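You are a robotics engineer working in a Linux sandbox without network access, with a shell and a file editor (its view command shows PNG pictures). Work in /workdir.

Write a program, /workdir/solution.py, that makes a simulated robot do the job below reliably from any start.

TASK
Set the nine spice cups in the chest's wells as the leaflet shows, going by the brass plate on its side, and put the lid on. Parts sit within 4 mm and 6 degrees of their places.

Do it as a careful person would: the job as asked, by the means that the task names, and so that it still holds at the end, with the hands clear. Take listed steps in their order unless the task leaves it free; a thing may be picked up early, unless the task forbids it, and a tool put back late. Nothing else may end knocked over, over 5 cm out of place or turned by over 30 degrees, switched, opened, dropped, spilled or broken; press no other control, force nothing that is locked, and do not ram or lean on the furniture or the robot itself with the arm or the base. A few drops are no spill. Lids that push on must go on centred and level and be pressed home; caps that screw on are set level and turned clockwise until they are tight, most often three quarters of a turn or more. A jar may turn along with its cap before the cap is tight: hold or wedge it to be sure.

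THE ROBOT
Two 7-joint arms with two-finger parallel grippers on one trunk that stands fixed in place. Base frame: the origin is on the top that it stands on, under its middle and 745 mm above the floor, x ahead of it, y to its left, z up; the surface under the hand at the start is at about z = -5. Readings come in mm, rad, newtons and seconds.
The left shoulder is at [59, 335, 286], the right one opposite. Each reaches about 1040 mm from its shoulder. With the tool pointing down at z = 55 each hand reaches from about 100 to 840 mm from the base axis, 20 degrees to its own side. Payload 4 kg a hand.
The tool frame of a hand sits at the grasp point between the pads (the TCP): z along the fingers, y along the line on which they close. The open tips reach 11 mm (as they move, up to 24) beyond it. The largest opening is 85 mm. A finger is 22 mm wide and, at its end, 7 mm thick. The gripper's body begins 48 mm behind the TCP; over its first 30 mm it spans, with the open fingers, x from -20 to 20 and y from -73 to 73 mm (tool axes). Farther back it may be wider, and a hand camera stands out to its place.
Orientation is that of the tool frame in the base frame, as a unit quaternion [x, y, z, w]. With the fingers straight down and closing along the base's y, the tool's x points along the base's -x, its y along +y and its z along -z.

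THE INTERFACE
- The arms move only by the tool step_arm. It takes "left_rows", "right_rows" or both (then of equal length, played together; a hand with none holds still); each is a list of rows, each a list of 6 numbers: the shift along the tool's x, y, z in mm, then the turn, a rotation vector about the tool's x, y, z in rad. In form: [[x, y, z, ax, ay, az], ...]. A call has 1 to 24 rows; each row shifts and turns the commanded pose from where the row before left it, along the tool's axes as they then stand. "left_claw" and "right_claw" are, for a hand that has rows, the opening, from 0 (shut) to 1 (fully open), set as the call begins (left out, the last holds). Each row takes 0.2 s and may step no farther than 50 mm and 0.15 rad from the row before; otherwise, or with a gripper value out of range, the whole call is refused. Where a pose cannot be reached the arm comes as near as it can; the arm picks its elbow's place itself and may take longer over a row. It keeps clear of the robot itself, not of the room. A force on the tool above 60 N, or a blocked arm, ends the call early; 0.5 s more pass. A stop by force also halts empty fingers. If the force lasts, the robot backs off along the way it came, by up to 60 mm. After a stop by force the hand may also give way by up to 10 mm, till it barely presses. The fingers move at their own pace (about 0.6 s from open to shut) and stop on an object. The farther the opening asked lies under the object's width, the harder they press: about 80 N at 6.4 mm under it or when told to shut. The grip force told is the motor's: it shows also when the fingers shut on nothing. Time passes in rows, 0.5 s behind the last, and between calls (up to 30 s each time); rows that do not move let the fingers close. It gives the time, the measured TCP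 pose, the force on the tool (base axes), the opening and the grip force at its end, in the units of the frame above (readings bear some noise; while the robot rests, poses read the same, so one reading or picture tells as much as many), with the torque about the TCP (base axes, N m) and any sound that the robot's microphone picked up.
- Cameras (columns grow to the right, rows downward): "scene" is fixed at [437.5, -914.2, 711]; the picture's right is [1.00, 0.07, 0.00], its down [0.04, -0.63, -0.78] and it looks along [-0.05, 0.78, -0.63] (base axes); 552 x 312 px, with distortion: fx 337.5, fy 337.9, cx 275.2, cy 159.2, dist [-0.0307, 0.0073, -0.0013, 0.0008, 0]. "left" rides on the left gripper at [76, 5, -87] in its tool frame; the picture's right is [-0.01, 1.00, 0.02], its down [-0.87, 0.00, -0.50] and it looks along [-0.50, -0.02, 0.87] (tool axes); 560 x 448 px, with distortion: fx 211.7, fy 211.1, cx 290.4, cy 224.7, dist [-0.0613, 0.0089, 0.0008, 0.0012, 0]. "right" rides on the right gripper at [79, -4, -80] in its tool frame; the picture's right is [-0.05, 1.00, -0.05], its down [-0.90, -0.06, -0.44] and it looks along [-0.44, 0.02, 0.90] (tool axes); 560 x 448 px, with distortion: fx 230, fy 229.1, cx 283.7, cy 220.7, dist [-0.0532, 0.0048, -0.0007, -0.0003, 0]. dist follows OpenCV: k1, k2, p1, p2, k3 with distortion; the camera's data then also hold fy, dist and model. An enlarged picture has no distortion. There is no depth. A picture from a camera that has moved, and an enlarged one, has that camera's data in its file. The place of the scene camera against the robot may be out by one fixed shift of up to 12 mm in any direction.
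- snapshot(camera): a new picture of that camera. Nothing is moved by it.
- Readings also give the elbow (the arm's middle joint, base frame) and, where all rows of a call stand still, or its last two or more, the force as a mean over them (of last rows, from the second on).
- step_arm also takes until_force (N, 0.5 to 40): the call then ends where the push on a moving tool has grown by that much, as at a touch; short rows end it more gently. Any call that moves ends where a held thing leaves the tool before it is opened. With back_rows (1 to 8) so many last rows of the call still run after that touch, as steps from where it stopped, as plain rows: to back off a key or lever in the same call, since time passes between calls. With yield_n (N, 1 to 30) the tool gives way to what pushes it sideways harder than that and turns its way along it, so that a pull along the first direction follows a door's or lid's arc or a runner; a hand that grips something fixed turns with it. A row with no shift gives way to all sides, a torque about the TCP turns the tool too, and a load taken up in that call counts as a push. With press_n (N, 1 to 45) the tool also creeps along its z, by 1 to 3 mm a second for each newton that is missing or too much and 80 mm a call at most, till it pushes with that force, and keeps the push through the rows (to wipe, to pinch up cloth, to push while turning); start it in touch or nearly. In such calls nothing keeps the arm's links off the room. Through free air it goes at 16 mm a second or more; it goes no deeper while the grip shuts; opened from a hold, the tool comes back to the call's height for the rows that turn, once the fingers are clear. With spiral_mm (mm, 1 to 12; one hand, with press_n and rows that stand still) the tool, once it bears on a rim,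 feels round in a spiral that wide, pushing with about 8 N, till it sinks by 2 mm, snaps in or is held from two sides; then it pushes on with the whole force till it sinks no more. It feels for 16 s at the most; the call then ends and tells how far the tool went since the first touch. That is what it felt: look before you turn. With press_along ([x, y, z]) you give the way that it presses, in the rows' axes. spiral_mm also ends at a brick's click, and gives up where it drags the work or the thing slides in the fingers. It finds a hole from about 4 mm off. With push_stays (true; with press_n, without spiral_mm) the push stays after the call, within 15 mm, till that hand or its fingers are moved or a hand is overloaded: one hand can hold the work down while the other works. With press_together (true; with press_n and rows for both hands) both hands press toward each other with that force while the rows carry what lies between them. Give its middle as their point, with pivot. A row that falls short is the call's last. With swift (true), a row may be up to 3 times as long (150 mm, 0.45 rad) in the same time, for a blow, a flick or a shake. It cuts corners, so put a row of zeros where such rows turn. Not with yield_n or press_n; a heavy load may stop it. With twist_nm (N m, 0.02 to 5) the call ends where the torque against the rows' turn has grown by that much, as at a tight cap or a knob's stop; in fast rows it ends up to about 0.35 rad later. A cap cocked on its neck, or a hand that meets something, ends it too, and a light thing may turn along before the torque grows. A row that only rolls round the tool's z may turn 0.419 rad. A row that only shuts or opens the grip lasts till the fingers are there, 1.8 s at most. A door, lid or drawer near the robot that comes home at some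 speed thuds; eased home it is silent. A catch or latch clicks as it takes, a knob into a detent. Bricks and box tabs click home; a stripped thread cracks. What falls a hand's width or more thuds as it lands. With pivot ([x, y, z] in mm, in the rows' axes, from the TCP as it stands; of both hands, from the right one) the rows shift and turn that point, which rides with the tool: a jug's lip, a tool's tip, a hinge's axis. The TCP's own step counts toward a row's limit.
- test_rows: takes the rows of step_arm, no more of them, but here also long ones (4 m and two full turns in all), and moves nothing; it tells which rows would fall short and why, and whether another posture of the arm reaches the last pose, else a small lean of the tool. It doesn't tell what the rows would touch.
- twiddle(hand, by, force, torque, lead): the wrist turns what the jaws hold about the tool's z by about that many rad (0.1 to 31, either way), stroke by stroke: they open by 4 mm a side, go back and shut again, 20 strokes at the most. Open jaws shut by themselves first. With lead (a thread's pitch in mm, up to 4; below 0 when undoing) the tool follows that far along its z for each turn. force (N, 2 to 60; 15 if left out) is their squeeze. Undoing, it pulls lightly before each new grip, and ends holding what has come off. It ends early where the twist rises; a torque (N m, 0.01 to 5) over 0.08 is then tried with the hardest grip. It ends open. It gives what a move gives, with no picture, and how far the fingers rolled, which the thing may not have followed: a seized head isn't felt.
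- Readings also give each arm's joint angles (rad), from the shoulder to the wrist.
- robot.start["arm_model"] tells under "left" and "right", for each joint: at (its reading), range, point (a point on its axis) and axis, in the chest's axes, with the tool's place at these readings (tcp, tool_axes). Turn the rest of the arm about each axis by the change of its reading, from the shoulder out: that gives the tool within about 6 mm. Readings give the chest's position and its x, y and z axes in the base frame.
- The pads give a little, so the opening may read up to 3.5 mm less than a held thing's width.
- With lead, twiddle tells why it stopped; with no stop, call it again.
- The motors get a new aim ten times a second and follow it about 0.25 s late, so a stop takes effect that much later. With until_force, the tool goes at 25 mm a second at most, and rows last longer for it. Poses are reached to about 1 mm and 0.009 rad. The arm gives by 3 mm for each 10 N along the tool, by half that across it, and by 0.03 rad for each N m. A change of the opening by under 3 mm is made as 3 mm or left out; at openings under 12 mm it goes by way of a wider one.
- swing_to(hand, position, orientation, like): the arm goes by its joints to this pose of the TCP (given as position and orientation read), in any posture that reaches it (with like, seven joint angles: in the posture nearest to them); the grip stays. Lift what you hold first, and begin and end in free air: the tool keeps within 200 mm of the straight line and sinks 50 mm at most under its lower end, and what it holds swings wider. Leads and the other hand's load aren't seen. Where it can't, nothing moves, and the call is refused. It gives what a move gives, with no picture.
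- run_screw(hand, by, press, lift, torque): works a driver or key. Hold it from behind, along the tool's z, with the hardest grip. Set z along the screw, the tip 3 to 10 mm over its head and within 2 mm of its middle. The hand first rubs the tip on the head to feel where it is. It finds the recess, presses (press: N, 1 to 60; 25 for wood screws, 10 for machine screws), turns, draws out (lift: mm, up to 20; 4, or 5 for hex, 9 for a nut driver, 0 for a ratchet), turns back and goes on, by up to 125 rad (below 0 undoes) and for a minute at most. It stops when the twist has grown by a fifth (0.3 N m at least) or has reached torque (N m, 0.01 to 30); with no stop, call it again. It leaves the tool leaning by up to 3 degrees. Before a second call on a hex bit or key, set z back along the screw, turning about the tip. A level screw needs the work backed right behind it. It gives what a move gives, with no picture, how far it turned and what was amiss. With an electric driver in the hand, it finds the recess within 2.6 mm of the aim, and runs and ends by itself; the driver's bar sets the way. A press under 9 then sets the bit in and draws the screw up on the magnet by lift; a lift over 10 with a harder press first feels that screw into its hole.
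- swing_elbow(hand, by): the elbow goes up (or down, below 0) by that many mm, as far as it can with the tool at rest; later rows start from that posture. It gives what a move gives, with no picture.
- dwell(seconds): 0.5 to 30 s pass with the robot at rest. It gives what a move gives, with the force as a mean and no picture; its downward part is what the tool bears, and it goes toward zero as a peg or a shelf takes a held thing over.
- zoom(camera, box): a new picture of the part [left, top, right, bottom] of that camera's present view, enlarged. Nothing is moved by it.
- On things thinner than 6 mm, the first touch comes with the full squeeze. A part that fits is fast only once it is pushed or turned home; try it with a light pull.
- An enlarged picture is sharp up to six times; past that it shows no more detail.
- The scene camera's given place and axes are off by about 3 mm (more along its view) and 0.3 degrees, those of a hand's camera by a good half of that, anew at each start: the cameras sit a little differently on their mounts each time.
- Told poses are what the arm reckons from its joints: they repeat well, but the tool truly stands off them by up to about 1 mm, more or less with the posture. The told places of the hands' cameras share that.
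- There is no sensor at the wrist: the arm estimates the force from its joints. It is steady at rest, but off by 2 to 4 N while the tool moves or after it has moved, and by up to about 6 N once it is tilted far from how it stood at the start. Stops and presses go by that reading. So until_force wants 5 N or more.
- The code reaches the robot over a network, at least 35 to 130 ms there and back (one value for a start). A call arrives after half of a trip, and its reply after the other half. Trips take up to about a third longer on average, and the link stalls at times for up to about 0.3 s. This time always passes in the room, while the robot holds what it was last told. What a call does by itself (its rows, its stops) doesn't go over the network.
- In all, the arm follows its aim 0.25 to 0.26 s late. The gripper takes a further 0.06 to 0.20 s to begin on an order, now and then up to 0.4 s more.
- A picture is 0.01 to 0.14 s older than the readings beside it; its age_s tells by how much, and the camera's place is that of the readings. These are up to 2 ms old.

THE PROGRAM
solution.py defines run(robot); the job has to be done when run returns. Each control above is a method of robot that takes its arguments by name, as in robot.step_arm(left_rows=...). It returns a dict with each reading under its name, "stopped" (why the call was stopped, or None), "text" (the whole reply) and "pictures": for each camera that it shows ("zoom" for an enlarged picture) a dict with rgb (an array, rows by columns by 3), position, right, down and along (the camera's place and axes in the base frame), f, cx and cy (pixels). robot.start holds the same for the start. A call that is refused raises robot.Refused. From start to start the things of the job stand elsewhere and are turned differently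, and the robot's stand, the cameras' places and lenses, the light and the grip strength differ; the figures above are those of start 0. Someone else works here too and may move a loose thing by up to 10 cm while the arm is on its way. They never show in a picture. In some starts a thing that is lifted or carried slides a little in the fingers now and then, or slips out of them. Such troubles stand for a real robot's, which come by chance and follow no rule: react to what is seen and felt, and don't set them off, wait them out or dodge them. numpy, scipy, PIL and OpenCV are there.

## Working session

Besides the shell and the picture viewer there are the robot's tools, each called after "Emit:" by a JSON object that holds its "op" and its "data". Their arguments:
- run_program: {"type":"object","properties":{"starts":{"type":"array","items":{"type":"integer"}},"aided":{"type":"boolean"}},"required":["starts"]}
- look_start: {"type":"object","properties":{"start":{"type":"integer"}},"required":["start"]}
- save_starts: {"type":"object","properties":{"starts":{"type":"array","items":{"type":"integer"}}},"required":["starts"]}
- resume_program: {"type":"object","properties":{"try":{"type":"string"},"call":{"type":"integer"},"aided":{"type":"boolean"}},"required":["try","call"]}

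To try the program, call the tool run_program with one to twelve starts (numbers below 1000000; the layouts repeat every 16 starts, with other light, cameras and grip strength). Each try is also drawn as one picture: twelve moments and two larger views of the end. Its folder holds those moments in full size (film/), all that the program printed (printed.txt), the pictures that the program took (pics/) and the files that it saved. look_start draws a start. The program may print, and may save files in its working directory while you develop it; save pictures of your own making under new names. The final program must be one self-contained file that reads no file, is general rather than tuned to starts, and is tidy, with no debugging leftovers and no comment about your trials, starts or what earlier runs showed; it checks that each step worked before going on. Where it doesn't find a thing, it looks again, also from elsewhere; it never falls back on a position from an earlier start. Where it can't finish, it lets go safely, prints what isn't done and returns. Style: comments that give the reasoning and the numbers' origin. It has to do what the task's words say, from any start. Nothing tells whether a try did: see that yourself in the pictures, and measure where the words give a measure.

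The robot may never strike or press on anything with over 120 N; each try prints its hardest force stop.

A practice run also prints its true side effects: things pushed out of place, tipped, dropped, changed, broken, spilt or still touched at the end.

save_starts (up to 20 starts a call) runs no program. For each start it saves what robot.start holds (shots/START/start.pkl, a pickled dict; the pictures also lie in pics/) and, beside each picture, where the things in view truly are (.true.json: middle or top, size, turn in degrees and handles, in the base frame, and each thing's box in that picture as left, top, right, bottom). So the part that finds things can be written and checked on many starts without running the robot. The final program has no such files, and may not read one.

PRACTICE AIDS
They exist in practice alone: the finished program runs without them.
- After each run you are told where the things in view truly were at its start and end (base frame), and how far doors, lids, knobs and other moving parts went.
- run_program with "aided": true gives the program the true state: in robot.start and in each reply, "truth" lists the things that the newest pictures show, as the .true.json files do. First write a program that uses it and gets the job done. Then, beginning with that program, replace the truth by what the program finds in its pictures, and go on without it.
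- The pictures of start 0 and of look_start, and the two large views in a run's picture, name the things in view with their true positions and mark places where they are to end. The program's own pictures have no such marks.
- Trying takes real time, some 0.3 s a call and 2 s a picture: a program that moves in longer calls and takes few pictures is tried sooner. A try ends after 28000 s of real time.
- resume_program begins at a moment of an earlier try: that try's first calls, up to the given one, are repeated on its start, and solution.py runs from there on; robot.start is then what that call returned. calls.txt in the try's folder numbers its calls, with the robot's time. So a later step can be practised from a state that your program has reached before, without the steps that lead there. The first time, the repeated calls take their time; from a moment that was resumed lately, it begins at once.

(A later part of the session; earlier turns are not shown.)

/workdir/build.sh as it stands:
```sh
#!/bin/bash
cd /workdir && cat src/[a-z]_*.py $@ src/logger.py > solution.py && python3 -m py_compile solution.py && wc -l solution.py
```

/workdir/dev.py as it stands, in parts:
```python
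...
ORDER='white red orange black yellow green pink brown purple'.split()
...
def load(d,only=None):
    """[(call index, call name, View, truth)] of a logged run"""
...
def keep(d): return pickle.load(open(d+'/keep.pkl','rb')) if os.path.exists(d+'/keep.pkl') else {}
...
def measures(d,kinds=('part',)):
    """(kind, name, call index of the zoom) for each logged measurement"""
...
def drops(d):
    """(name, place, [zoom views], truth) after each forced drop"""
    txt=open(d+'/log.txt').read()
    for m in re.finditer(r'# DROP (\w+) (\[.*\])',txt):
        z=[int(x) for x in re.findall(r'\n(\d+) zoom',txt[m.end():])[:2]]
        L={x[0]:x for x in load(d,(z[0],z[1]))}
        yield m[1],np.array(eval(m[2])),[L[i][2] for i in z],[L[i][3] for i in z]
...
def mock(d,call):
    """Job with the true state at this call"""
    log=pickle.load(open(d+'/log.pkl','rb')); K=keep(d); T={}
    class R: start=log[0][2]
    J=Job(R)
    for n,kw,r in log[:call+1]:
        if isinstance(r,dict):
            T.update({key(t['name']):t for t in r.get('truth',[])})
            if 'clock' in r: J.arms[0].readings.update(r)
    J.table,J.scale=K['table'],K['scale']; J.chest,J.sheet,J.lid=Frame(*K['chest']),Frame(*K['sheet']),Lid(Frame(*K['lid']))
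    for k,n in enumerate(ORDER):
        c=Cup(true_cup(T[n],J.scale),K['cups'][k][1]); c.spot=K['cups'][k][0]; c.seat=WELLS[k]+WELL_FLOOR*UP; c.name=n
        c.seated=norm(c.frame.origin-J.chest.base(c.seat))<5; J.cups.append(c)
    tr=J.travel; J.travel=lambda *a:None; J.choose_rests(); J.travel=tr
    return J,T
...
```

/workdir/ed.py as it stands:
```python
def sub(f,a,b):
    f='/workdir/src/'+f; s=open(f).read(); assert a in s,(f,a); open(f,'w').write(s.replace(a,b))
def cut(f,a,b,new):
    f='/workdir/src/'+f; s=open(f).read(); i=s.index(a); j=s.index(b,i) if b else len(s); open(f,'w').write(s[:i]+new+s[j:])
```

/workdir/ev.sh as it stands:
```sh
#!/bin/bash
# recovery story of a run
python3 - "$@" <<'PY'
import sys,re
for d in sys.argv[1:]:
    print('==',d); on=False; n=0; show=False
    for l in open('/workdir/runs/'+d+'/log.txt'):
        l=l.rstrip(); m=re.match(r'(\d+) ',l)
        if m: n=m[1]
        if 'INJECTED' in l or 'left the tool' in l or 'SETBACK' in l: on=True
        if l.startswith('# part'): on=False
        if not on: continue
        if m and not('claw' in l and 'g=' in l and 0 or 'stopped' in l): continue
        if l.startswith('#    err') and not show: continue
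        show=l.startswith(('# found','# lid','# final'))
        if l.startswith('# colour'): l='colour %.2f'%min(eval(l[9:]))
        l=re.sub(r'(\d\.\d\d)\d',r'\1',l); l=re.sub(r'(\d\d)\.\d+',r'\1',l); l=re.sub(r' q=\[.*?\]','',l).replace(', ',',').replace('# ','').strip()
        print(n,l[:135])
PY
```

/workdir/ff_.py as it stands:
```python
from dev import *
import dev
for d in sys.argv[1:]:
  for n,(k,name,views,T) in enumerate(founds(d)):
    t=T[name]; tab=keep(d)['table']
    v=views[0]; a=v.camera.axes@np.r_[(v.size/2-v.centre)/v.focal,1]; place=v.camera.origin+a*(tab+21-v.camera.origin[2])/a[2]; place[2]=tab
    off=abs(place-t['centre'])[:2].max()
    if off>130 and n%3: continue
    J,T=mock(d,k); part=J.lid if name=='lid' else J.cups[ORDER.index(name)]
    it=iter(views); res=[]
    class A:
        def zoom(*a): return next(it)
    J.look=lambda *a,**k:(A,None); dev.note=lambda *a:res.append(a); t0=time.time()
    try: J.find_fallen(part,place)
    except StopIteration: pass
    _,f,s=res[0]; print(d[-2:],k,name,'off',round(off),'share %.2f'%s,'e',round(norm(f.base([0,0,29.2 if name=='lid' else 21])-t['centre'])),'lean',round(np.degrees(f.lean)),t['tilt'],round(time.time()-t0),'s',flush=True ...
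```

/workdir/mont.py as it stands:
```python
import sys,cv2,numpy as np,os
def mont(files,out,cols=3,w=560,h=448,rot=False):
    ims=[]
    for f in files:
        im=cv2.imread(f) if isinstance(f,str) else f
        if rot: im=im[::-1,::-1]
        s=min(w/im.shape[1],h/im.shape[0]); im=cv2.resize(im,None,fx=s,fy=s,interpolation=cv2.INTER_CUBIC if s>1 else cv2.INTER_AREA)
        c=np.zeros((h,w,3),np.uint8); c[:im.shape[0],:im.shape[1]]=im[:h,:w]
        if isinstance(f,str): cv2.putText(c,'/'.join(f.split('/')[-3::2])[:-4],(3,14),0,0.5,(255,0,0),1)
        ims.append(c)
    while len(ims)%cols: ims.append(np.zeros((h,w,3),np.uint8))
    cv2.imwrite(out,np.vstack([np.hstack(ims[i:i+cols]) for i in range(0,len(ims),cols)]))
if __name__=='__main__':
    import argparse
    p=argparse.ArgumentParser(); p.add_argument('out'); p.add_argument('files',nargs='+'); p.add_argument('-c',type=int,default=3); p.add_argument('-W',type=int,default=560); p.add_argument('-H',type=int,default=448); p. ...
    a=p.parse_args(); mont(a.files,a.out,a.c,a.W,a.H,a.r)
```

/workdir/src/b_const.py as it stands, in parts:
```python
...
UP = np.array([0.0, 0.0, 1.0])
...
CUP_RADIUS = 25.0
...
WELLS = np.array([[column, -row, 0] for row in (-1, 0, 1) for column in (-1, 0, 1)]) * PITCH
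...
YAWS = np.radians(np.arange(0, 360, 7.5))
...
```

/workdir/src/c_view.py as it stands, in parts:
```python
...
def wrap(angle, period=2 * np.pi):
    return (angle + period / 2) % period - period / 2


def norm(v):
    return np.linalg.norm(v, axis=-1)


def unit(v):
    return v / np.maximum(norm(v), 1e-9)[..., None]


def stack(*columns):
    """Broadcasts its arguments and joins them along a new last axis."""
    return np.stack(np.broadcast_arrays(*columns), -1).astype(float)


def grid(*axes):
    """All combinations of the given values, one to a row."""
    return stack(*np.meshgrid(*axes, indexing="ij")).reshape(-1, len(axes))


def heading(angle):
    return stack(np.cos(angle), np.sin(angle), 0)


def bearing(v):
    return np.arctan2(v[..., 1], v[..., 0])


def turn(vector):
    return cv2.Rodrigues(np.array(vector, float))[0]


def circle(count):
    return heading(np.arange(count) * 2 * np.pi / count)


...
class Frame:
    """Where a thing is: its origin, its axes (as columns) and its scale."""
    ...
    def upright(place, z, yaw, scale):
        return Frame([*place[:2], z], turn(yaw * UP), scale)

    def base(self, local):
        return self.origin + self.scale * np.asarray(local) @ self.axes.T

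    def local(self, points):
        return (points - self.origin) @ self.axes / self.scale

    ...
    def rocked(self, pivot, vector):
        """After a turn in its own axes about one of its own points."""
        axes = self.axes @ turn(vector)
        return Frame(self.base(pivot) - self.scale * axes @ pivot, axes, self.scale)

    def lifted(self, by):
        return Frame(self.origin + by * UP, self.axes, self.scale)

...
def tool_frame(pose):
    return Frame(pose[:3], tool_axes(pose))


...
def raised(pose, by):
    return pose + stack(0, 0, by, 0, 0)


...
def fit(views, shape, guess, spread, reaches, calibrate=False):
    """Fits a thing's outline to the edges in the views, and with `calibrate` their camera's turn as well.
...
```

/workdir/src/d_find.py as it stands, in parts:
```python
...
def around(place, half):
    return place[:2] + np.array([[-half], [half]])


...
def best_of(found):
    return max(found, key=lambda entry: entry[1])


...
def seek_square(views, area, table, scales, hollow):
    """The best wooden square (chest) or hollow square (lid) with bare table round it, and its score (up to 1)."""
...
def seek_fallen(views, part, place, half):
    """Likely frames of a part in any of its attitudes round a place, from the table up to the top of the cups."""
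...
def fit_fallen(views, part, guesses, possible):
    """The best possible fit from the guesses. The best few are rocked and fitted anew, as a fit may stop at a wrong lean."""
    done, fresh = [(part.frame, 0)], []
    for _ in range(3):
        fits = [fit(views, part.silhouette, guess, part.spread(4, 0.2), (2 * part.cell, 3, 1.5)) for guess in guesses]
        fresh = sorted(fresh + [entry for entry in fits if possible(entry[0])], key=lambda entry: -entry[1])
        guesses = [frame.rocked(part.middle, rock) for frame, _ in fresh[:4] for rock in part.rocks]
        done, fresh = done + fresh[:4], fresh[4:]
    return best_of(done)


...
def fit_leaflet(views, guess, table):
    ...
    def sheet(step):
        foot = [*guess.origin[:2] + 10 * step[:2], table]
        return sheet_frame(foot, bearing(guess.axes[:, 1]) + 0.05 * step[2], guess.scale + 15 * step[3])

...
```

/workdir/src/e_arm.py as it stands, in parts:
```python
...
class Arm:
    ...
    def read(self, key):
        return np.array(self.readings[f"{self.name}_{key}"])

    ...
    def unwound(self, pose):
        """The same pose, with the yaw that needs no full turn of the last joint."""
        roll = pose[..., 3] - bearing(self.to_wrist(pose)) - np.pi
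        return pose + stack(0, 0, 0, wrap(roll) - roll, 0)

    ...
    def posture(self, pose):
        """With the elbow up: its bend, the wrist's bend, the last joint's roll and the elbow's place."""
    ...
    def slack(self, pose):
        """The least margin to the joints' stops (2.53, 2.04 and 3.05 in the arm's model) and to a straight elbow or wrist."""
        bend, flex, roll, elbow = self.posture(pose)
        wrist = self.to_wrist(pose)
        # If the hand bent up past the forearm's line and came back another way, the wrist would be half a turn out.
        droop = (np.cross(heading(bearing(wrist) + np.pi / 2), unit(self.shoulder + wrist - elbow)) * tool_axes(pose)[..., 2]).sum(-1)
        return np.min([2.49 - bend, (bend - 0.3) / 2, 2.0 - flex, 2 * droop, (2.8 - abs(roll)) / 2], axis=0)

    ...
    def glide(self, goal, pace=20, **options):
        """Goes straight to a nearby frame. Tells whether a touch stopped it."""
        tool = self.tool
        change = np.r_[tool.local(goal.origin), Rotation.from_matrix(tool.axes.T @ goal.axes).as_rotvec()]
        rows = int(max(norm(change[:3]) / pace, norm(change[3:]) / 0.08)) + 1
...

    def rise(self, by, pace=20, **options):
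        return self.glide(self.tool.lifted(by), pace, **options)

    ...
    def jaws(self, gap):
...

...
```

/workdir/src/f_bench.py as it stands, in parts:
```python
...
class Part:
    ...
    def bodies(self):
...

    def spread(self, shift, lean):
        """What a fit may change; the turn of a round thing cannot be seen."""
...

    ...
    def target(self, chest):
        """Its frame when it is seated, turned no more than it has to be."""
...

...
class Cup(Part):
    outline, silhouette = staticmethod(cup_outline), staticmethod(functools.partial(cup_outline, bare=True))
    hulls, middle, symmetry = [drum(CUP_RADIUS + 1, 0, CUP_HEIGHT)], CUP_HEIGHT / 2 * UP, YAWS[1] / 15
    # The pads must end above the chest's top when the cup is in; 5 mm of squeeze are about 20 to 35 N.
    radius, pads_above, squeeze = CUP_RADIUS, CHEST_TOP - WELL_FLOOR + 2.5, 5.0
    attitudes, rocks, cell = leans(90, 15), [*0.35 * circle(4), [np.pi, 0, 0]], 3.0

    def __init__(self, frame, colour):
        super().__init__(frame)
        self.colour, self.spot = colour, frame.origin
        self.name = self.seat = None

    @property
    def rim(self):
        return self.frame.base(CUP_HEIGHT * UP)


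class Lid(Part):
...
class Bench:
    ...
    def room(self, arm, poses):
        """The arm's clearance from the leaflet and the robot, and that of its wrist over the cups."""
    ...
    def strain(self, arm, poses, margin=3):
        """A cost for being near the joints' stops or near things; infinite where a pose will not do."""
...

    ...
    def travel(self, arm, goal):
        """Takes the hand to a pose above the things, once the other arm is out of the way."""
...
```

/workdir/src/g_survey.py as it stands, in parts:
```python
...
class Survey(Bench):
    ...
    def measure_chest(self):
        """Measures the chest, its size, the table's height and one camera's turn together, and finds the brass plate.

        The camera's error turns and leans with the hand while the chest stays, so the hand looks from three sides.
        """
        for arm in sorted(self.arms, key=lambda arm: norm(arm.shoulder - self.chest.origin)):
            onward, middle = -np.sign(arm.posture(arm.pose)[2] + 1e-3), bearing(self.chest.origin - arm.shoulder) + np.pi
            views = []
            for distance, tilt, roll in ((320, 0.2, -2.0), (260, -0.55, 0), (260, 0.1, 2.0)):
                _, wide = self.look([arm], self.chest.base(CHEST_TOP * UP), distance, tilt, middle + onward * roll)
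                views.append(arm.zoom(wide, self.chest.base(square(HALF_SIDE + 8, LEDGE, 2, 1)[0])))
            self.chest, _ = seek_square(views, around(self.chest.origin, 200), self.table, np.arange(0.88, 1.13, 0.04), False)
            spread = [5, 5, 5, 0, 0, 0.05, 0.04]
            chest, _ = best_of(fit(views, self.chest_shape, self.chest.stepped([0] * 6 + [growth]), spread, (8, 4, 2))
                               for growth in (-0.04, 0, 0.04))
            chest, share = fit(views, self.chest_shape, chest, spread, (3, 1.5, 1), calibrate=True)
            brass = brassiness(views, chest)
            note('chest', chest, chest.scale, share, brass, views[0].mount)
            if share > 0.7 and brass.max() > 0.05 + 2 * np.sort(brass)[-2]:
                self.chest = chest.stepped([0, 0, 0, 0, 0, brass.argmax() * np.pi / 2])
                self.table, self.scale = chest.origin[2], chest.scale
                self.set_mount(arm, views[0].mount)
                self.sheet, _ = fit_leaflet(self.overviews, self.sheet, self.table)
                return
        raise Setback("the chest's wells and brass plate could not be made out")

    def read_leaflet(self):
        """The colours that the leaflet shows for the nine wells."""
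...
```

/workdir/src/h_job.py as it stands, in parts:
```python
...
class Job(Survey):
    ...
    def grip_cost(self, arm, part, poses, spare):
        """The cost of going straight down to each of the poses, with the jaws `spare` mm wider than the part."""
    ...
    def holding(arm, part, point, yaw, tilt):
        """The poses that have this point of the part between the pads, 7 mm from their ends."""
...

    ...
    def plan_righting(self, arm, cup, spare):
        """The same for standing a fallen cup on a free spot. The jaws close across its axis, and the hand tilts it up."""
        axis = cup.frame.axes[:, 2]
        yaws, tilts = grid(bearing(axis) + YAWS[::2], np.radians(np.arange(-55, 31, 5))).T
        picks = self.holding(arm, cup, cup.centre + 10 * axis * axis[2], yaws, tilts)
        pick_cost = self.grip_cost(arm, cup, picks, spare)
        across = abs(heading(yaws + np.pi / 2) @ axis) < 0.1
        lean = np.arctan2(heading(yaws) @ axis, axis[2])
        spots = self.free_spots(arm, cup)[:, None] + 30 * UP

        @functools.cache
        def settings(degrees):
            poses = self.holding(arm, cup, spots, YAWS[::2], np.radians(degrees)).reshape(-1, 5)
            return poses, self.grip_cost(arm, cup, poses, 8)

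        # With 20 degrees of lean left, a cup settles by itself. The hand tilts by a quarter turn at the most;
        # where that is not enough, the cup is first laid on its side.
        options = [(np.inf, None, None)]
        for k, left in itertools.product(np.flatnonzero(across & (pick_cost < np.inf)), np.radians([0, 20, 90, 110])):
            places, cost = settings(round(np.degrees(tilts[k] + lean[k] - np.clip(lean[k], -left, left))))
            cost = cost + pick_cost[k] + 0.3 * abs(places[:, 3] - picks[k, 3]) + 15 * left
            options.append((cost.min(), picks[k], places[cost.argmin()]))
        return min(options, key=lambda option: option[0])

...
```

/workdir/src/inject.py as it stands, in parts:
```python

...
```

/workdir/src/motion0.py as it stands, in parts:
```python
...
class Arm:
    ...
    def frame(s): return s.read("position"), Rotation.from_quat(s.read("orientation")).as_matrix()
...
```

View /workdir/tmp/ff.png

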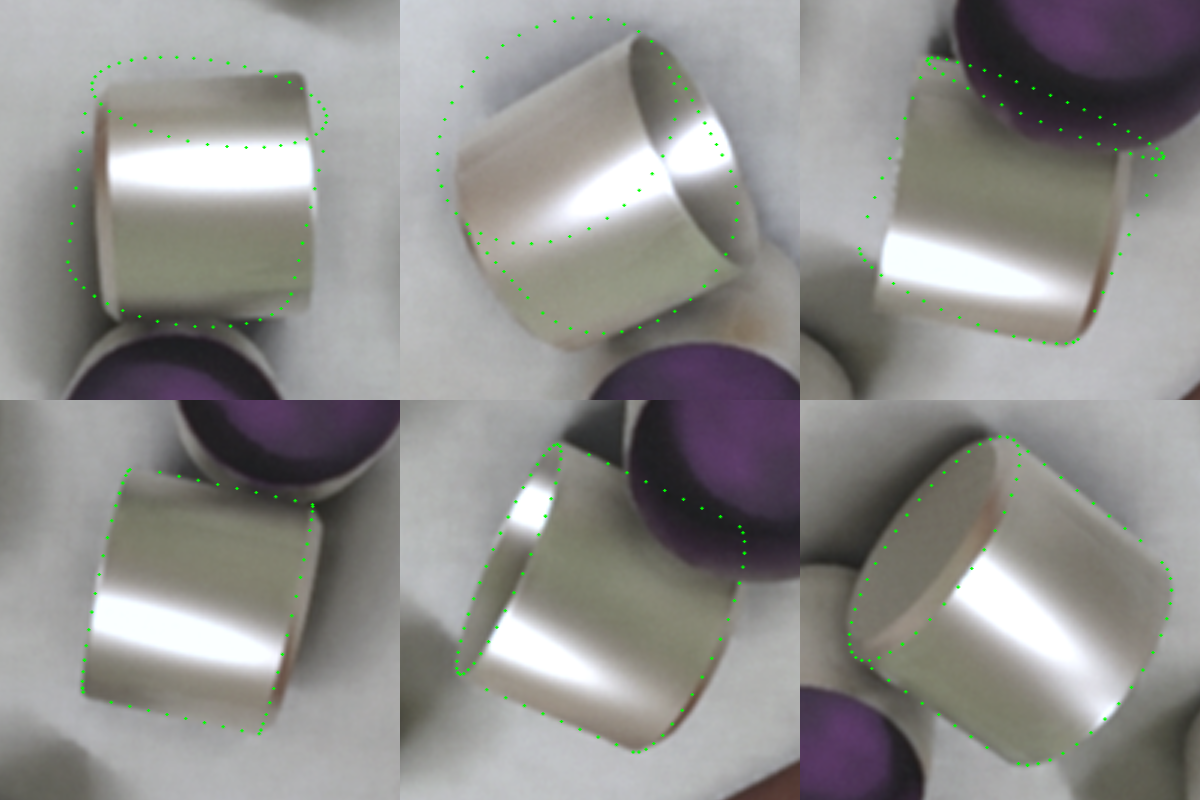

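```bash
cd /workdir && python3 - <<'E'
from ed import *
sub('f_bench.py','[*0.35 * circle(4), [np.pi, 0, 0]], 3.0','[*0.35 * circle(4), *np.pi / 2 * circle(5), [np.pi, 0, 0]], 3.0')
s=open('/workdir/ff_.py').read()
s=s.replace("for d in sys.argv[1:]:\n","for d in sys.argv[1:]:\n  txt=open(d+'/log.txt').read()\n").replace("    t=T[name]; tab","    if not re.search(r'\\n%d zoom[^\\n]*\\n( +>[^\\n]*\\n)*# found'%k,txt): continue\n    t=T[name]; tab")
open('/workdir/ff_.py','w').write(s)
E
(timeout 560 python3 ff_.py runs/014_start24 runs/014_start26 runs/013_start22 > tmp/a.txt 2>&1 & timeout 560 python3 ff_.py runs/014_start25 runs/014_start28 runs/013_start24 > tmp/b.txt 2>&1; wait; cat tmp/a.txt tmp/b.txt)
```

```text
24 80 white off 149 share 0.56 e 185 lean 155 90 8 s
24 108 white off 17 share 0.61 e 6 lean 90 90 9 s
24 125 white off 13 share 0.84 e 2 lean 88 90 9 s
24 142 white off 181 share 0.44 e 195 lean 149 90 9 s
24 196 white off 203 share 0.68 e 177 lean 91 90 9 s
24 248 white off 328 share 0.50 e 283 lean 15 90 9 s
24 308 white off 323 share 0.52 e 360 lean 116 90 9 s
24 364 white off 334 share 0.56 e 361 lean 132 90 9 s
24 420 white off 316 share 0.39 e 266 lean 116 90 7 s
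26 73 white off 33 share 0.95 e 1 lean 1 0 8 s
26 127 red off 81 share 0.88 e 2 lean 84 84 8 s
26 275 black off 359 share 0.67 e 322 lean 86 90 8 s
26 356 black off 197 share 0.47 e 332 lean 114 90 7 s
26 410 black off 510 share 0.44 e 609 lean 154 90 8 s
26 466 black off 255 share 0.51 e 276 lean 148 90 9 s
26 519 black off 455 share 0.50 e 477 lean 46 90 8 s
26 561 black off 180 share 0.49 e 181 lean 86 90 8 s
22 250 green off 76 share 0.93 e 1 lean 1 0 8 s
22 407 lid off 62 share 0.74 e 2 lean 12 13 6 s
25 123 red off 32 share 0.94 e 1 lean 46 45 9 s
25 212 orange off 137 share 0.80 e 3 lean 2 180 8 s
25 268 orange off 336 share 0.69 e 441 lean 67 180 9 s
25 285 orange off 55 share 0.87 e 1 lean 180 180 8 s
25 319 orange off 7 share 0.91 e 2 lean 86 90 8 s
25 438 yellow off 53 share 0.93 e 3 lean 145 34 8 s
25 514 green off 16 share 0.95 e 1 lean 29 29 8 s
25 590 pink off 48 share 0.94 e 1 lean 0 0 8 s
25 641 brown off 18 share 0.94 e 1 lean 45 45 8 s
25 773 lid off 53 share 0.89 e 1 lean 13 13 7 s
25 796 lid off 45 share 0.83 e 2 lean 13 13 7 s
28 71 white off 22 share 0.91 e 1 lean 0 0 8 s
28 124 red off 51 share 0.94 e 1 lean 46 45 8 s
28 198 orange off 34 share 0.89 e 1 lean 0 0 8 s
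28 257 black off 34 share 0.93 e 1 lean 0 0 8 s
28 312 yellow off 59 share 0.94 e 1 lean 1 0 8 s
28 369 green off 80 share 0.90 e 1 lean 0 0 9 s
28 422 pink off 72 share 0.96 e 0 lean 37 37 8 s
28 492 brown off 56 share 0.94 e 1 lean 38 38 9 s
28 572 purple off 9 share 0.96 e 1 lean 48 48 8 s
28 643 lid off 88 share 0.60 e 6 lean 15 13 7 s
24 92 white off 5 share 0.92 e 1 lean 41 41 9 s
24 124 white off 20 share 0.94 e 1 lean 41 41 9 s
24 157 white off 8 share 0.87 e 2 lean 90 90 9 s
24 177 white off 12 share 0.91 e 2 lean 90 90 9 s
24 197 white off 12 share 0.90 e 2 lean 89 90 9 s
24 217 white off 11 share 0.91 e 2 lean 89 90 9 s
```

```bash
cd /workdir && cat > tmp/t.py <<'E'
from dev import *
import dev
cases=[('runs/014_start24',108),('runs/014_start24',125),('runs/013_start22',407),('runs/014_start28',643),('runs/014_start25',796),('runs/014_start25',773),('runs/014_start25',212),('runs/014_start25',268),('runs/014_start24',196)]
C=[]
for d,kk in cases:
  txt=open(d+'/log.txt').read()
  name=[n for _,n,k in measures(d,('found',)) if k==kk][0]
  z=[int(x) for x in re.findall(r'\n(\d+) zoom',txt) if int(x)<=kk][-3:]
  L={x[0]:x for x in load(d,(z[0],kk))}; views=[L[i][2] for i in z]
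  tab=keep(d)['table']
  v=views[0]; a=v.camera.axes@np.r_[(v.size/2-v.centre)/v.focal,1]; place=v.camera.origin+a*(tab+21-v.camera.origin[2])/a[2]; place[2]=tab
  J,T=mock(d,kk); part=J.lid if name=='lid' else J.cups[ORDER.index(name)]; t=T[name]
  def possible(frame):
      nearest = min(norm(cup.centre - frame.base(part.middle)) for cup in J.cups if cup is not part)
      lowest = frame.base(np.concatenate(part.hulls))[:, 2].min()
      return lowest > J.table - part.extent/4 and (nearest > 1.5 * CUP_RADIUS or part is J.lid)
  G=list(filter(possible,seek_fallen(views,part,place,130)[:300]))[:24]
  out=[]
  for reaches,sp,shift in (((2*part.cell,3,1.5),4,0),((2*part.cell,1.4*part.cell,3,1.5),8,0),((2*part.cell,3,1.5),8,1.5),((2*part.cell,1.4*part.cell,3,1.5),8,1.5)):
    done, fresh, guesses = [(part.frame, 0)], [], G
    for _ in range(3):
        fits = [fit(views, part.silhouette, guess, part.spread(sp, 0.2), reaches) for guess in guesses]
        fresh = sorted(fresh + [entry for entry in fits if possible(entry[0])], key=lambda entry: -entry[1])
        guesses = [frame.rocked(part.middle, rock) for frame, _ in fresh[:4] for rock in part.rocks]
        if shift: guesses+=[frame.lifted(s*shift*part.cell) for frame,_ in fresh[:4] for s in (1,-1)]
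        done, fresh = done + fresh[:4], fresh[4:]
    f,s=best_of(done); out.append('%.2f/%d'%(s,norm(f.base([0,0,29.2 if name=='lid' else 21])-t['centre'])))
  print(d,kk,name,*out,flush=True)
E
timeout 570 python3 - < tmp/t.py
```

```text
runs/014_start24 108 white 0.61/6 0.86/2 0.64/6 0.86/2
runs/014_start24 125 white 0.84/2 0.84/2 0.84/2 0.84/2
runs/013_start22 407 lid 0.74/2 0.74/2 0.74/2 0.74/2
runs/014_start28 643 lid 0.60/6 0.60/6 0.60/6 0.60/6
runs/014_start25 796 lid 0.83/2 0.83/2 0.83/2 0.83/2
runs/014_start25 773 lid 0.89/1 0.89/1 0.89/1 0.89/1
runs/014_start25 212 orange 0.80/3 0.80/3 0.80/3 0.80/3
runs/014_start25 268 orange 0.69/441 0.69/436 0.71/434 0.69/436
runs/014_start24 196 white 0.68/177 0.66/176 0.64/177 0.66/176
```

```bash
cd /workdir && python3 - <<'E'
from ed import *
sub('d_find.py','''        fits = [fit(views, part.silhouette, guess, part.spread(4, 0.2), (2 * part.cell, 3, 1.5)) for guess in guesses]''',
'''        fits = [fit(views, part.silhouette, guess, part.spread(8, 0.2), reaches) for guess in guesses]''')
sub('d_find.py','''    done, fresh = [(part.frame, 0)], []
''','''    done, fresh, reaches = [(part.frame, 0)], [], (2 * part.cell, 1.4 * part.cell, 3, 1.5)
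''')
s=open('dev.py').read().replace("Lid(Frame(*K['lid']))","Lid(Frame(*K['lid'][:2],K['scale']))"); open('dev.py','w').write(s)
E
(timeout 560 python3 ff_.py runs/014_start24 runs/014_start26 runs/013_start22 > tmp/a.txt 2>&1 & timeout 560 python3 ff_.py runs/014_start25 runs/014_start28 runs/013_start24 > tmp/b.txt 2>&1; wait; cat tmp/a.txt tmp/b.txt | awk '{print $1,$2,$3,$5,$7,$9}' | paste - - - -); ./build.sh src/inject.py
```

```text
24 80 white 149 0.67 119	24 108 white 17 0.86 3	24 125 white 13 0.84 2	24 142 white 181 0.44 195
24 196 white 203 0.66 176	24 248 white 328 0.51 257	24 308 white 323 0.52 350	24 364 white 334 0.58 406
24 420 white 316 0.40 265	26 73 white 33 0.94 1	26 127 red 81 0.88 2	26 275 black 359 0.70 323
26 356 black 197 0.54 332	26 410 black 510 0.44 612	26 466 black 255 0.50 275	26 519 black 455 0.48 458
26 561 black 180 0.50 181	22 250 green 76 0.93 1	22 407 lid 62 0.89 1	25 123 red 32 0.94 1
25 212 orange 137 0.80 3	25 268 orange 336 0.69 436	25 285 orange 55 0.88 1	25 319 orange 7 0.91 1
25 438 yellow 53 0.93 3	25 514 green 16 0.95 1	25 590 pink 48 0.94 1	25 641 brown 18 0.94 1
25 773 lid 53 0.88 1	25 796 lid 45 0.89 1	28 71 white 22 0.91 1	28 124 red 51 0.94 1
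28 198 orange 34 0.90 1	28 257 black 34 0.93 1	28 312 yellow 59 0.92 1	28 369 green 80 0.89 1
28 422 pink 72 0.97 0	28 492 brown 56 0.94 1	28 572 purple 9 0.96 1	28 643 lid 88 0.91 1
24 92 white 5 0.92 1	24 124 white 20 0.95 1	24 157 white 8 0.88 2	24 177 white 12 0.91 2
24 197 white 12 0.90 2	24 217 white 11 0.91 2		
1602 solution.py
```

Emit:
{"op": "run_program", "data": {"starts": [24,26], "aided": true}}

```text
start 24: the program ran to its end; ended at 1400 s after 838 calls; force stops 0; side effects: none; picture: runs/016_start24/film.png
truly, at the start (base frame, mm): wooden spice chest middle [297.0, -256.0, 7.0], turned -2.0 degrees; yellow turmeric cup middle [341.0, 3.0, 14.0], turned -74.0 degrees; red chilli powder cup middle [280.0, -70.0, 14.0], turned -113.0 degrees; black mustard seed cup middle [149.0, -42.0, 14.0], turned -155.0 degrees; brown cumin cup middle [69.0, 156.0, 14.0], turned -70.0 degrees; white urad dal cup middle [568.0, 34.0, 14.0], turned 50.0 degrees; green cardamom cup middle [236.0, 41.0, 14.0], turned -157.0 degrees; orange masoor dal cup middle [449.0, 10.0, 14.0], turned 168.0 degrees; pink rock salt cup middle [357.0, 95.0, 14.0], turned 11.0 degrees; purple dried kokum cup middle [424.0, -63.0, 14.0], turned -104.0 degrees; spice chest lid middle [282.0, -569.0, 22.0], turned -100.0 degrees; leaflet middle [605.0, -252.0, 128.0], turned -95.0 degrees
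truly, at the end (base frame, mm): wooden spice chest middle [298.0, -256.0, 7.0], turned -2.0 degrees; yellow turmeric cup middle [297.0, -256.0, 20.0], turned -77.0 degrees; red chilli powder cup middle [301.0, -193.0, 20.0], turned -82.0 degrees; black mustard seed cup middle [234.0, -254.0, 20.0], turned -90.0 degrees; brown cumin cup middle [296.0, -320.0, 20.0], turned -157.0 degrees; white urad dal cup middle [236.0, -189.0, 20.0], turned 49.0 degrees; green cardamom cup middle [362.0, -258.0, 20.0], turned 118.0 degrees; orange masoor dal cup middle [365.0, -195.0, 20.0], turned 147.0 degrees; pink rock salt cup middle [231.0, -317.0, 20.0], turned 81.0 degrees; purple dried kokum cup middle [359.0, -323.0, 20.0], turned -43.0 degrees; spice chest lid middle [299.0, -257.0, 43.0], turned -92.0 degrees
survey t=97.0 chest [ 0.2  1.5 -0.9] yaw -0.3 cups [0.7 0.7 0.9 1.  1.4 1.  1.3 1.2 1.5]
Trouble with cup 1: it slipped out of the fingers.
Trouble with cup 2: it slipped out of the fingers.
Trouble with cup 2: it is no longer where it was.
Trouble with cup 3: it slipped out of the fingers.
Trouble with cup 4: it slipped out of the fingers.
Trouble with cup 5: it slipped out of the fingers.
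Trouble with cup 6: it slipped out of the fingers.
Trouble with cup 7: it slipped out of the fingers.
Trouble with cup 8: it slipped out of the fingers.
Trouble with cup 9: it slipped out of the fingers.
Trouble with the lid: it slipped out of the fingers.
Trouble with the lid: it slipped out of the fingers.
The nine cups are in their wells and the lid is on.

start 26: the program ran to its end; ended at 1239 s after 717 calls; force stops 0; side effects: none; picture: runs/016_start26/film.png
truly, at the start (base frame, mm): wooden spice chest middle [360.0, -91.0, 14.0], turned -89.0 degrees; yellow turmeric cup middle [570.0, 168.0, 21.0], turned 131.0 degrees; red chilli powder cup middle [273.0, 206.0, 21.0], turned 172.0 degrees; black mustard seed cup middle [447.0, 80.0, 21.0], turned -149.0 degrees; brown cumin cup middle [120.0, 66.0, 21.0], turned 18.0 degrees; white urad dal cup middle [308.0, 71.0, 21.0], turned -156.0 degrees; green cardamom cup middle [322.0, 299.0, 21.0], turned -113.0 degrees; orange masoor dal cup middle [414.0, 332.0, 21.0], turned 54.0 degrees; pink rock salt cup middle [57.0, 201.0, 21.0], turned -20.0 degrees; purple dried kokum cup middle [416.0, 215.0, 21.0], turned -70.0 degrees; spice chest lid middle [340.0, -399.0, 29.0], turned 143.0 degrees; leaflet middle [646.0, -150.0, 136.0], turned -88.0 degrees
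truly, at the end (base frame, mm): wooden spice chest middle [360.0, -90.0, 14.0], turned -89.0 degrees; yellow turmeric cup middle [360.0, -91.0, 27.0], turned 125.0 degrees; red chilli powder cup middle [425.0, -88.0, 27.0], turned -146.0 degrees; black mustard seed cup middle [358.0, -26.0, 27.0], turned -65.0 degrees; brown cumin cup middle [120.0, 66.0, 21.0], turned 18.0 degrees; white urad dal cup middle [424.0, -25.0, 27.0], turned -155.0 degrees; green cardamom cup middle [362.0, -154.0, 27.0], turned 9.0 degrees; orange masoor dal cup middle [427.0, -154.0, 27.0], turned -25.0 degrees; pink rock salt cup middle [297.0, -30.0, 37.0], turned 23.0 degrees; purple dried kokum cup middle [416.0, 216.0, 21.0], turned -70.0 degrees; spice chest lid middle [340.0, -399.0, 29.0], turned 143.0 degrees; leaflet middle [646.0, -150.0, 136.0], turned -88.0 degrees
survey t=67.7 chest [ 1.1  0.4 -1.6] yaw -0.1 cups [1.6 0.3 0.6 1.4 1.4 0.7 0.5 1.3 1.1]
Trouble with cup 1: it slipped out of the fingers.
Trouble with cup 2: it slipped out of the fingers.
Trouble with cup 3: it slipped out of the fingers.
Trouble with cup 4: it slipped out of the fingers.
Trouble with cup 4: it is no longer where it was.
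Trouble with cup 5: it slipped out of the fingers.
Trouble with cup 6: it slipped out of the fingers.
Trouble with cup 7: it slipped out of the fingers.
Trouble with cup 7: neither hand can take it and set it.
Trouble with cup 7: neither hand can take it and set it.
Trouble with cup 7: neither hand can take it and set it.
Trouble with cup 7: neither hand can take it and set it.
Trouble with cup 7: neither hand can take it and set it.
Trouble with cup 7: neither hand can take it and set it.
Trouble with cup 7: neither hand can take it and set it.
Stopped: cup 7 could not be set.
Not done: 3 of the cups are not in their wells, and the lid is not on.
```

```bash
cd /workdir && ./ev.sh 016_start26 | grep -n "" | sed -n '/pink/,$p' | head -40
```

```text
158:566 > pink [297,-30,37] yaw 23 tilt 38
159:566 SETBACK it slipped out of the fingers
160:573 inspect [156,49,40] [156,51,-1.52] 0.21
161:574 inspect [126,-30,40] [106,-30,-2.39] 0.38
162:584 found [[288,-21,20] yaw -6.1 lean 38] 0.97
163:584 err pink [0.6,-0.3,0.2] yaw  tilt 38
164:588 mouth 0.97 3.04 -0.76
165:588 final [[288,-21,20] yaw -6.2 lean 38] 0.95
166:588 err pink [0.6,-0.2,0.4] yaw  tilt 38
167:588 plan [inf,inf] left None None
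168:588 plan [inf,inf] left None None
169:588 SETBACK neither hand can take it and set it
170:593 inspect [159,47,40] [160,50,-1.56] 0.18
171:594 inspect [129,-26,40] [129,-25,-1.71] 0.14
172:605 found [[307,-40,55] yaw -186 lean 140] 0.96
173:605 err pink [1.3,-1.4,1.8] yaw  tilt 38
174:608 mouth 0.97 3.00 -0.75
175:608 final [[288,-21,20] yaw -6.1 lean 38] 0.94
176:608 err pink [0.5,-0.2,0.1] yaw  tilt 38
177:608 plan [inf,inf] left None None
178:608 plan [inf,inf] left None None
179:608 SETBACK neither hand can take it and set it
180:613 inspect [159,45,40] [160,45,-1.70] 0.14
181:614 inspect [127,-26,40] [127,-26,-1.63] 0.0
182:624 found [[288,-21,20] yaw -6.1 lean 38] 0.96
183:624 err pink [0.6,-0.3,-0.3] yaw  tilt 38
184:628 mouth 0.97 3.11 -0.76
185:628 final [[288,-20,20] yaw -6.2 lean 38] 0.94
186:628 err pink [0.6,-0.1,0.0] yaw  tilt 38
187:628 plan [inf,inf] left None None
188:628 plan [inf,inf] left None None
189:628 SETBACK neither hand can take it and set it
190:633 inspect [159,45,40] [160,48,-1.72] 0.12
191:634 inspect [127,-26,40] [127,-26,-1.63] 0.0
192:645 found [[307,-40,54] yaw -186 lean 140] 0.97
193:645 err pink [1.1,-1.4,1.4] yaw  tilt 38
194:649 mouth 0.97 3.02 -0.75
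195:649 final [[288,-21,20] yaw -6.0 lean 38] 0.93
196:649 err pink [0.4,-0.3,-0.3] yaw  tilt 38
197:649 plan [inf,inf] left None None
```

```bash
cd /workdir && cat > tmp/t.py <<'E'
from dev import *
d='runs/016_start26'
J,T=mock(d,588); cup=J.cups[6]; c=np.array(T['pink']['centre'])
ax=unit(c-np.array([288,-21,20.])); cup.frame=Frame(c-21*J.scale*ax,turn(unit(np.cross(UP,ax))*np.arccos(ax[2])),J.scale)
print(ax,J.scale)
for arm in J.arms:
  for spare in (16,6):
    axis = cup.frame.axes[:, 2]
    yaws, tilts = grid(bearing(axis) + np.array([0,np.pi]), np.radians(np.arange(-55, 31, 5))).T
    picks = J.holding(arm, cup, cup.centre + 10 * axis * axis[2], yaws, tilts)
    print(arm.name,spare); print(' cost',J.grip_cost(arm, cup, picks, spare)); 
  print(' slack',arm.slack(picks)); print(' room',J.room(arm,picks).round()); print(' roll',arm.posture(picks)[2])
E
python3 - < tmp/t.py
```

```text
[ 0.42 -0.42  0.8 ] 1.006451803457454
left 16
 cost [inf inf inf inf inf inf inf inf inf inf inf inf inf inf inf inf inf inf inf inf inf inf inf inf inf inf inf inf inf inf inf inf inf inf inf inf]
left 6
 cost [  inf   inf   inf   inf   inf   inf   inf   inf   inf   inf   inf   inf   inf   inf   inf   inf   inf   inf   inf   inf   inf   inf   inf   inf   inf   inf   inf   inf 18.33  8.1  10.27 13.66 20.18   inf   inf   inf]
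 slack [-0.11 -0.11 -0.1  -0.1  -0.1  -0.1  -0.09 -0.09 -0.09 -0.08 -0.08 -0.07 -0.06 -0.06 -0.05 -0.04 -0.34 -0.7  -1.85 -1.81 -1.65 -1.39 -1.06 -0.7  -0.34  0.01  0.33  0.43  0.52  0.61  0.71  0.69  0.64  0.59  0.54  0.49]
 room [22. 28. 32. 37. 41. 44. 47. 50. 52. 53. 54. 54. 54. 53. 52. 45. 35. 24. 22. 28. 32. 37. 41. 44. 47. 50. 52. 53. 54. 54. 54. 53. 52. 45. 35. 24.]
 roll [-3.02 -3.01 -3.01 -3.01 -3.   -2.99 -2.99 -2.98 -2.97 -2.96 -2.95 -2.94 -2.93 -2.91 -2.89 -2.87 -2.85 -2.83  0.49  0.45  0.41  0.38  0.34  0.32  0.29  0.27  0.25  0.23  0.21  0.2   0.19  0.18  0.17  0.16  0.15  0.15]
right 16
 cost [inf inf inf inf inf inf inf inf inf inf inf inf inf inf inf inf inf inf inf inf inf inf inf inf inf inf inf inf inf inf inf inf inf inf inf inf]
right 6
 cost [  inf   inf   inf   inf   inf   inf   inf   inf 20.18 13.66 10.27  8.1  18.33   inf   inf   inf   inf   inf   inf   inf   inf   inf   inf   inf   inf   inf   inf   inf 18.33  8.1  10.27 13.66 20.18   inf   inf   inf]
 slack [0.35 0.37 0.39 0.41 0.43 0.46 0.45 0.44 0.43 0.42 0.43 0.43 0.44 0.46 0.48 0.51 0.54 0.57 0.28 0.29 0.31 0.33 0.35 0.37 0.4  0.43 0.46 0.46 0.44 0.43 0.43 0.42 0.43 0.44 0.45 0.47]
 room [22. 28. 32. 37. 41. 44. 47. 50. 52. 53. 54. 54. 54. 53. 52. 45. 35. 24. 22. 28. 32. 37. 41. 44. 47. 50. 52. 53. 54. 54. 54. 53. 52. 45. 35. 24.]
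 roll [ 2.1   2.07  2.03  1.99  1.93  1.88  1.82  1.75  1.68  1.61  1.54  1.47  1.39  1.32  1.26  1.19  1.14  1.08 -2.25 -2.22 -2.18 -2.15 -2.1  -2.06 -2.   -1.95 -1.88 -1.82 -1.75 -1.68 -1.6  -1.53 -1.46 -1.39 -1.32 -1.26]
```

```bash
cd /workdir && python3 - <<'E'
from ed import *
cut('h_job.py','''        yaws, tilts = grid(bearing(axis)''','''        lean = np.arctan2(heading(yaws)''','''        yaws, tilts, aside = grid(bearing(axis) + YAWS[::2], np.radians(np.arange(-55, 31, 5)), (-7, 0, 7)).T
        picks = self.holding(arm, cup, cup.centre + 10 * axis * axis[2] + aside[:, None] * heading(yaws), yaws, tilts)
        askew = abs(heading(yaws + np.pi / 2) @ axis)    # the closing jaws straighten up to 12 degrees of this
        pick_cost = np.where(askew < 0.2, self.grip_cost(arm, cup, picks, spare) + 20 * askew + abs(aside) / 4, np.inf)
''')
sub('h_job.py','np.flatnonzero(across & (pick_cost < np.inf))','np.flatnonzero(pick_cost < np.inf)')
E
cat > tmp/t.py <<'E'
from dev import *
d='runs/016_start26'
J,T=mock(d,588); cup=J.cups[6]; c=np.array(T['pink']['centre'])
well=J.chest.base(cup.seat)
for b in range(0,360,30):
  ax=heading(np.radians(b))*np.sin(np.radians(38))+UP*np.cos(np.radians(38)); c=np.r_[well[:2]+3*ax[:2],37]
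  cup.frame=Frame(c-21*J.scale*ax,turn(unit(np.cross(UP,ax))*np.arccos(ax[2])),J.scale)
  t0=time.time(); print(b,[round(J.plan_righting(arm,cup,s)[0],1) for s in (16,6) for arm in J.arms],round(time.time()-t0,1))
E
python3 - < tmp/t.py
```

```text
0 [np.float64(6.6), np.float64(6.5), np.float64(6.6), np.float64(6.4)] 6.4
30 [np.float64(7.3), np.float64(7.4), np.float64(7.3), np.float64(7.3)] 5.9
60 [np.float64(12.5), np.float64(12.6), np.float64(12.4), np.float64(12.4)] 3.8
90 [inf, inf, np.float64(18.0), np.float64(14.8)] 3.1
120 [np.float64(10.6), np.float64(9.4), np.float64(10.1), np.float64(8.6)] 5.4
150 [np.float64(6.8), np.float64(6.3), np.float64(6.8), np.float64(6.3)] 6.7
180 [np.float64(6.0), np.float64(6.0), np.float64(6.0), np.float64(6.0)] 6.7
210 [np.float64(6.3), np.float64(7.6), np.float64(6.3), np.float64(7.7)] 7.0
240 [np.float64(9.0), np.float64(11.3), np.float64(8.4), np.float64(10.9)] 6.3
270 [np.float64(20.8), np.float64(23.6), np.float64(15.0), np.float64(16.5)] 4.3
300 [np.float64(13.4), np.float64(13.1), np.float64(13.0), np.float64(12.7)] 4.1
330 [np.float64(7.9), np.float64(7.7), np.float64(7.8), np.float64(7.6)] 7.1
```

```bash
cd /workdir && python3 - <<'E'
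from ed import *
sub('g_survey.py','''            self.chest, _ = seek_square(views, around(self.chest.origin, 200), self.table, np.arange(0.88, 1.13, 0.04), False)
            spread = [5, 5, 5, 0, 0, 0.05, 0.04]
''','''            scales, spread = np.arange(0.88, 1.13, 0.04), [5, 5, 5, 0, 0, 0.05, 0.04]
            rough, _ = seek_square(views, around(self.chest.origin, 240), self.table, scales, False)
            # Of its four turns, the one nearest to the last keeps the filled wells where they were.
            yaw = self.chest.yaw + wrap(rough.yaw - self.chest.yaw, np.pi / 2)
            self.chest = Frame.upright(rough.origin, self.table, yaw, rough.scale)
''')
sub('g_survey.py','''                self.sheet, _ = fit_leaflet(self.overviews, self.sheet, self.table)
                return
''','''                self.sheet, _ = fit_leaflet(self.overviews, self.sheet, self.table)
                for cup in self.cups:
                    cup.frame = cup.target(self.chest) if cup.seated else cup.frame
                return
''')
E
python3 events.py runs/01[0-2]* runs/00[5-9]* 2>/dev/null | grep -E "moved" | awk '{print $5,$6,$7,$8,$9,$10,$11,$12,$13,$14,$15}' | head -30
cat > src/shove.py <<'E'

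_set_part=Job.set_part
def _shoving(self,part):
    """dev: really drag the chest by an empty well, without telling the job"""
    if part is not self.lid and self.cups.index(part) in (3,8):
        k=self.cups.index(part); well=self.chest.base(WELLS[4 if k==3 else 8]+12*UP)
        best=None
        for arm in self.arms:
            poses=arm.unwound(stack(*(well+24*UP),YAWS,0)); c=self.strain(arm,poses)+self.strain(arm,raised(poses,100))
            if best is None or c.min()<best[0]: best=c.min(),arm,poses[c.argmin()]
        _,arm,pose=best
        things=np.array([c.centre for c in self.cups if not c.seated]+list(np.concatenate(self.lid.bodies()))+list(self.sheet.base(grid(np.linspace(-.5,.5,9),[0],[0]))))
        ways=(45 if k==3 else 25)*circle(12); way=max(ways,key=lambda w:abs(self.chest.local(things-w)[:,:2]).max(1).min())
        self.travel(arm,raised(pose,100)); arm.jaws(10); arm.glide(tool_frame(pose)); arm.glide(tool_frame(pose+np.r_[way+12*unit(way),0,0]),5); arm.glide(tool_frame(pose+np.r_[way,0,0]),5); arm.rise(100); arm.jaws(85)
    _set_part(self,part)
Job.set_part=_shoving
E
./build.sh src/shove.py
```

```text
red [207.0, 82.0, 15.0] -> [130.0, 96.0, 15.0] yaw -48.0 -48.0
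yellow [233.0, 367.0, 18.0] -> [205.0, 427.0, 18.0] yaw 13.0 13.0
yellow [205.0, 427.0, 18.0] -> [194.0, 451.0, 18.0] yaw 13.0 13.0
pink [480.0, 252.0, 27.0] -> [489.0, 255.0, 27.0] yaw -69.0 -69.0
black [434.0, -192.0, 46.0] -> [422.0, -232.0, 53.0] yaw 24.0 -72.0
green [459.0, -135.0, 74.0] -> [503.0, -195.0, 40.0] yaw -69.0 -58.0
black [422.0, -232.0, 53.0] -> [412.0, -248.0, 53.0] yaw -72.0 -72.0
green [189.0, -54.0, 13.0] -> [184.0, -55.0, 13.0] yaw -41.0 -42.0
yellow [260.0, -90.0, 19.0] -> [232.0, 16.0, 17.0] yaw 100.0 -78.0
black [258.0, -273.0, 39.0] -> [256.0, -285.0, 39.0] yaw -21.0 -33.0
green [283.0, -209.0, 47.0] -> [291.0, -250.0, 28.0] yaw -88.0 -98.0
yellow [232.0, 17.0, 16.0] -> [231.0, -20.0, 17.0] yaw -78.0 -80.0
yellow [231.0, -20.0, 17.0] -> [237.0, -52.0, 17.0] yaw -80.0 100.0
yellow [265.0, 11.0, 16.0] -> [268.0, 18.0, 16.0] yaw -171.0 -172.0
green [362.0, -177.0, 47.0] -> [391.0, -234.0, 35.0] yaw 93.0 -94.0
yellow [268.0, 18.0, 16.0] -> [293.0, 46.0, 16.0] yaw -172.0 178.0
pink [228.0, -47.0, 16.0] -> [227.0, -56.0, 16.0] yaw -24.0 -22.0
purple [197.0, 26.0, 22.0] -> [71.0, 6.0, 19.0] yaw -175.0 -172.0
pink [107.0, -103.0, 16.0] -> [149.0, -59.0, 16.0] yaw -6.0 -1.0
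pink [259.0, 500.0, 17.0] -> [268.0, 508.0, 18.0] yaw -78.0 -78.0
pink [268.0, 508.0, 18.0] -> [330.0, 560.0, 17.0] yaw -78.0 -91.0
purple [419.0, -176.0, 22.0] -> [422.0, -176.0, 32.0] yaw -127.0 -129.0
yellow [347.0, -289.0, 44.0] -> [361.0, -289.0, 35.0] yaw -1.0 -9.0
yellow [361.0, -289.0, 35.0] -> [359.0, -289.0, 32.0] yaw -9.0 -4.0
pink [281.0, 237.0, 18.0] -> [347.0, 248.0, 18.0] yaw -92.0 -91.0
pink [228.0, -41.0, 12.0] -> [281.0, -95.0, 12.0] yaw -76.0 -77.0
black [499.0, 147.0, 12.0] -> [510.0, 228.0, 12.0] yaw 155.0 154.0
red [325.0, 215.0, 21.0] -> [325.0, 218.0, 29.0] yaw -36.0 -20.0
1603 solution.py
```

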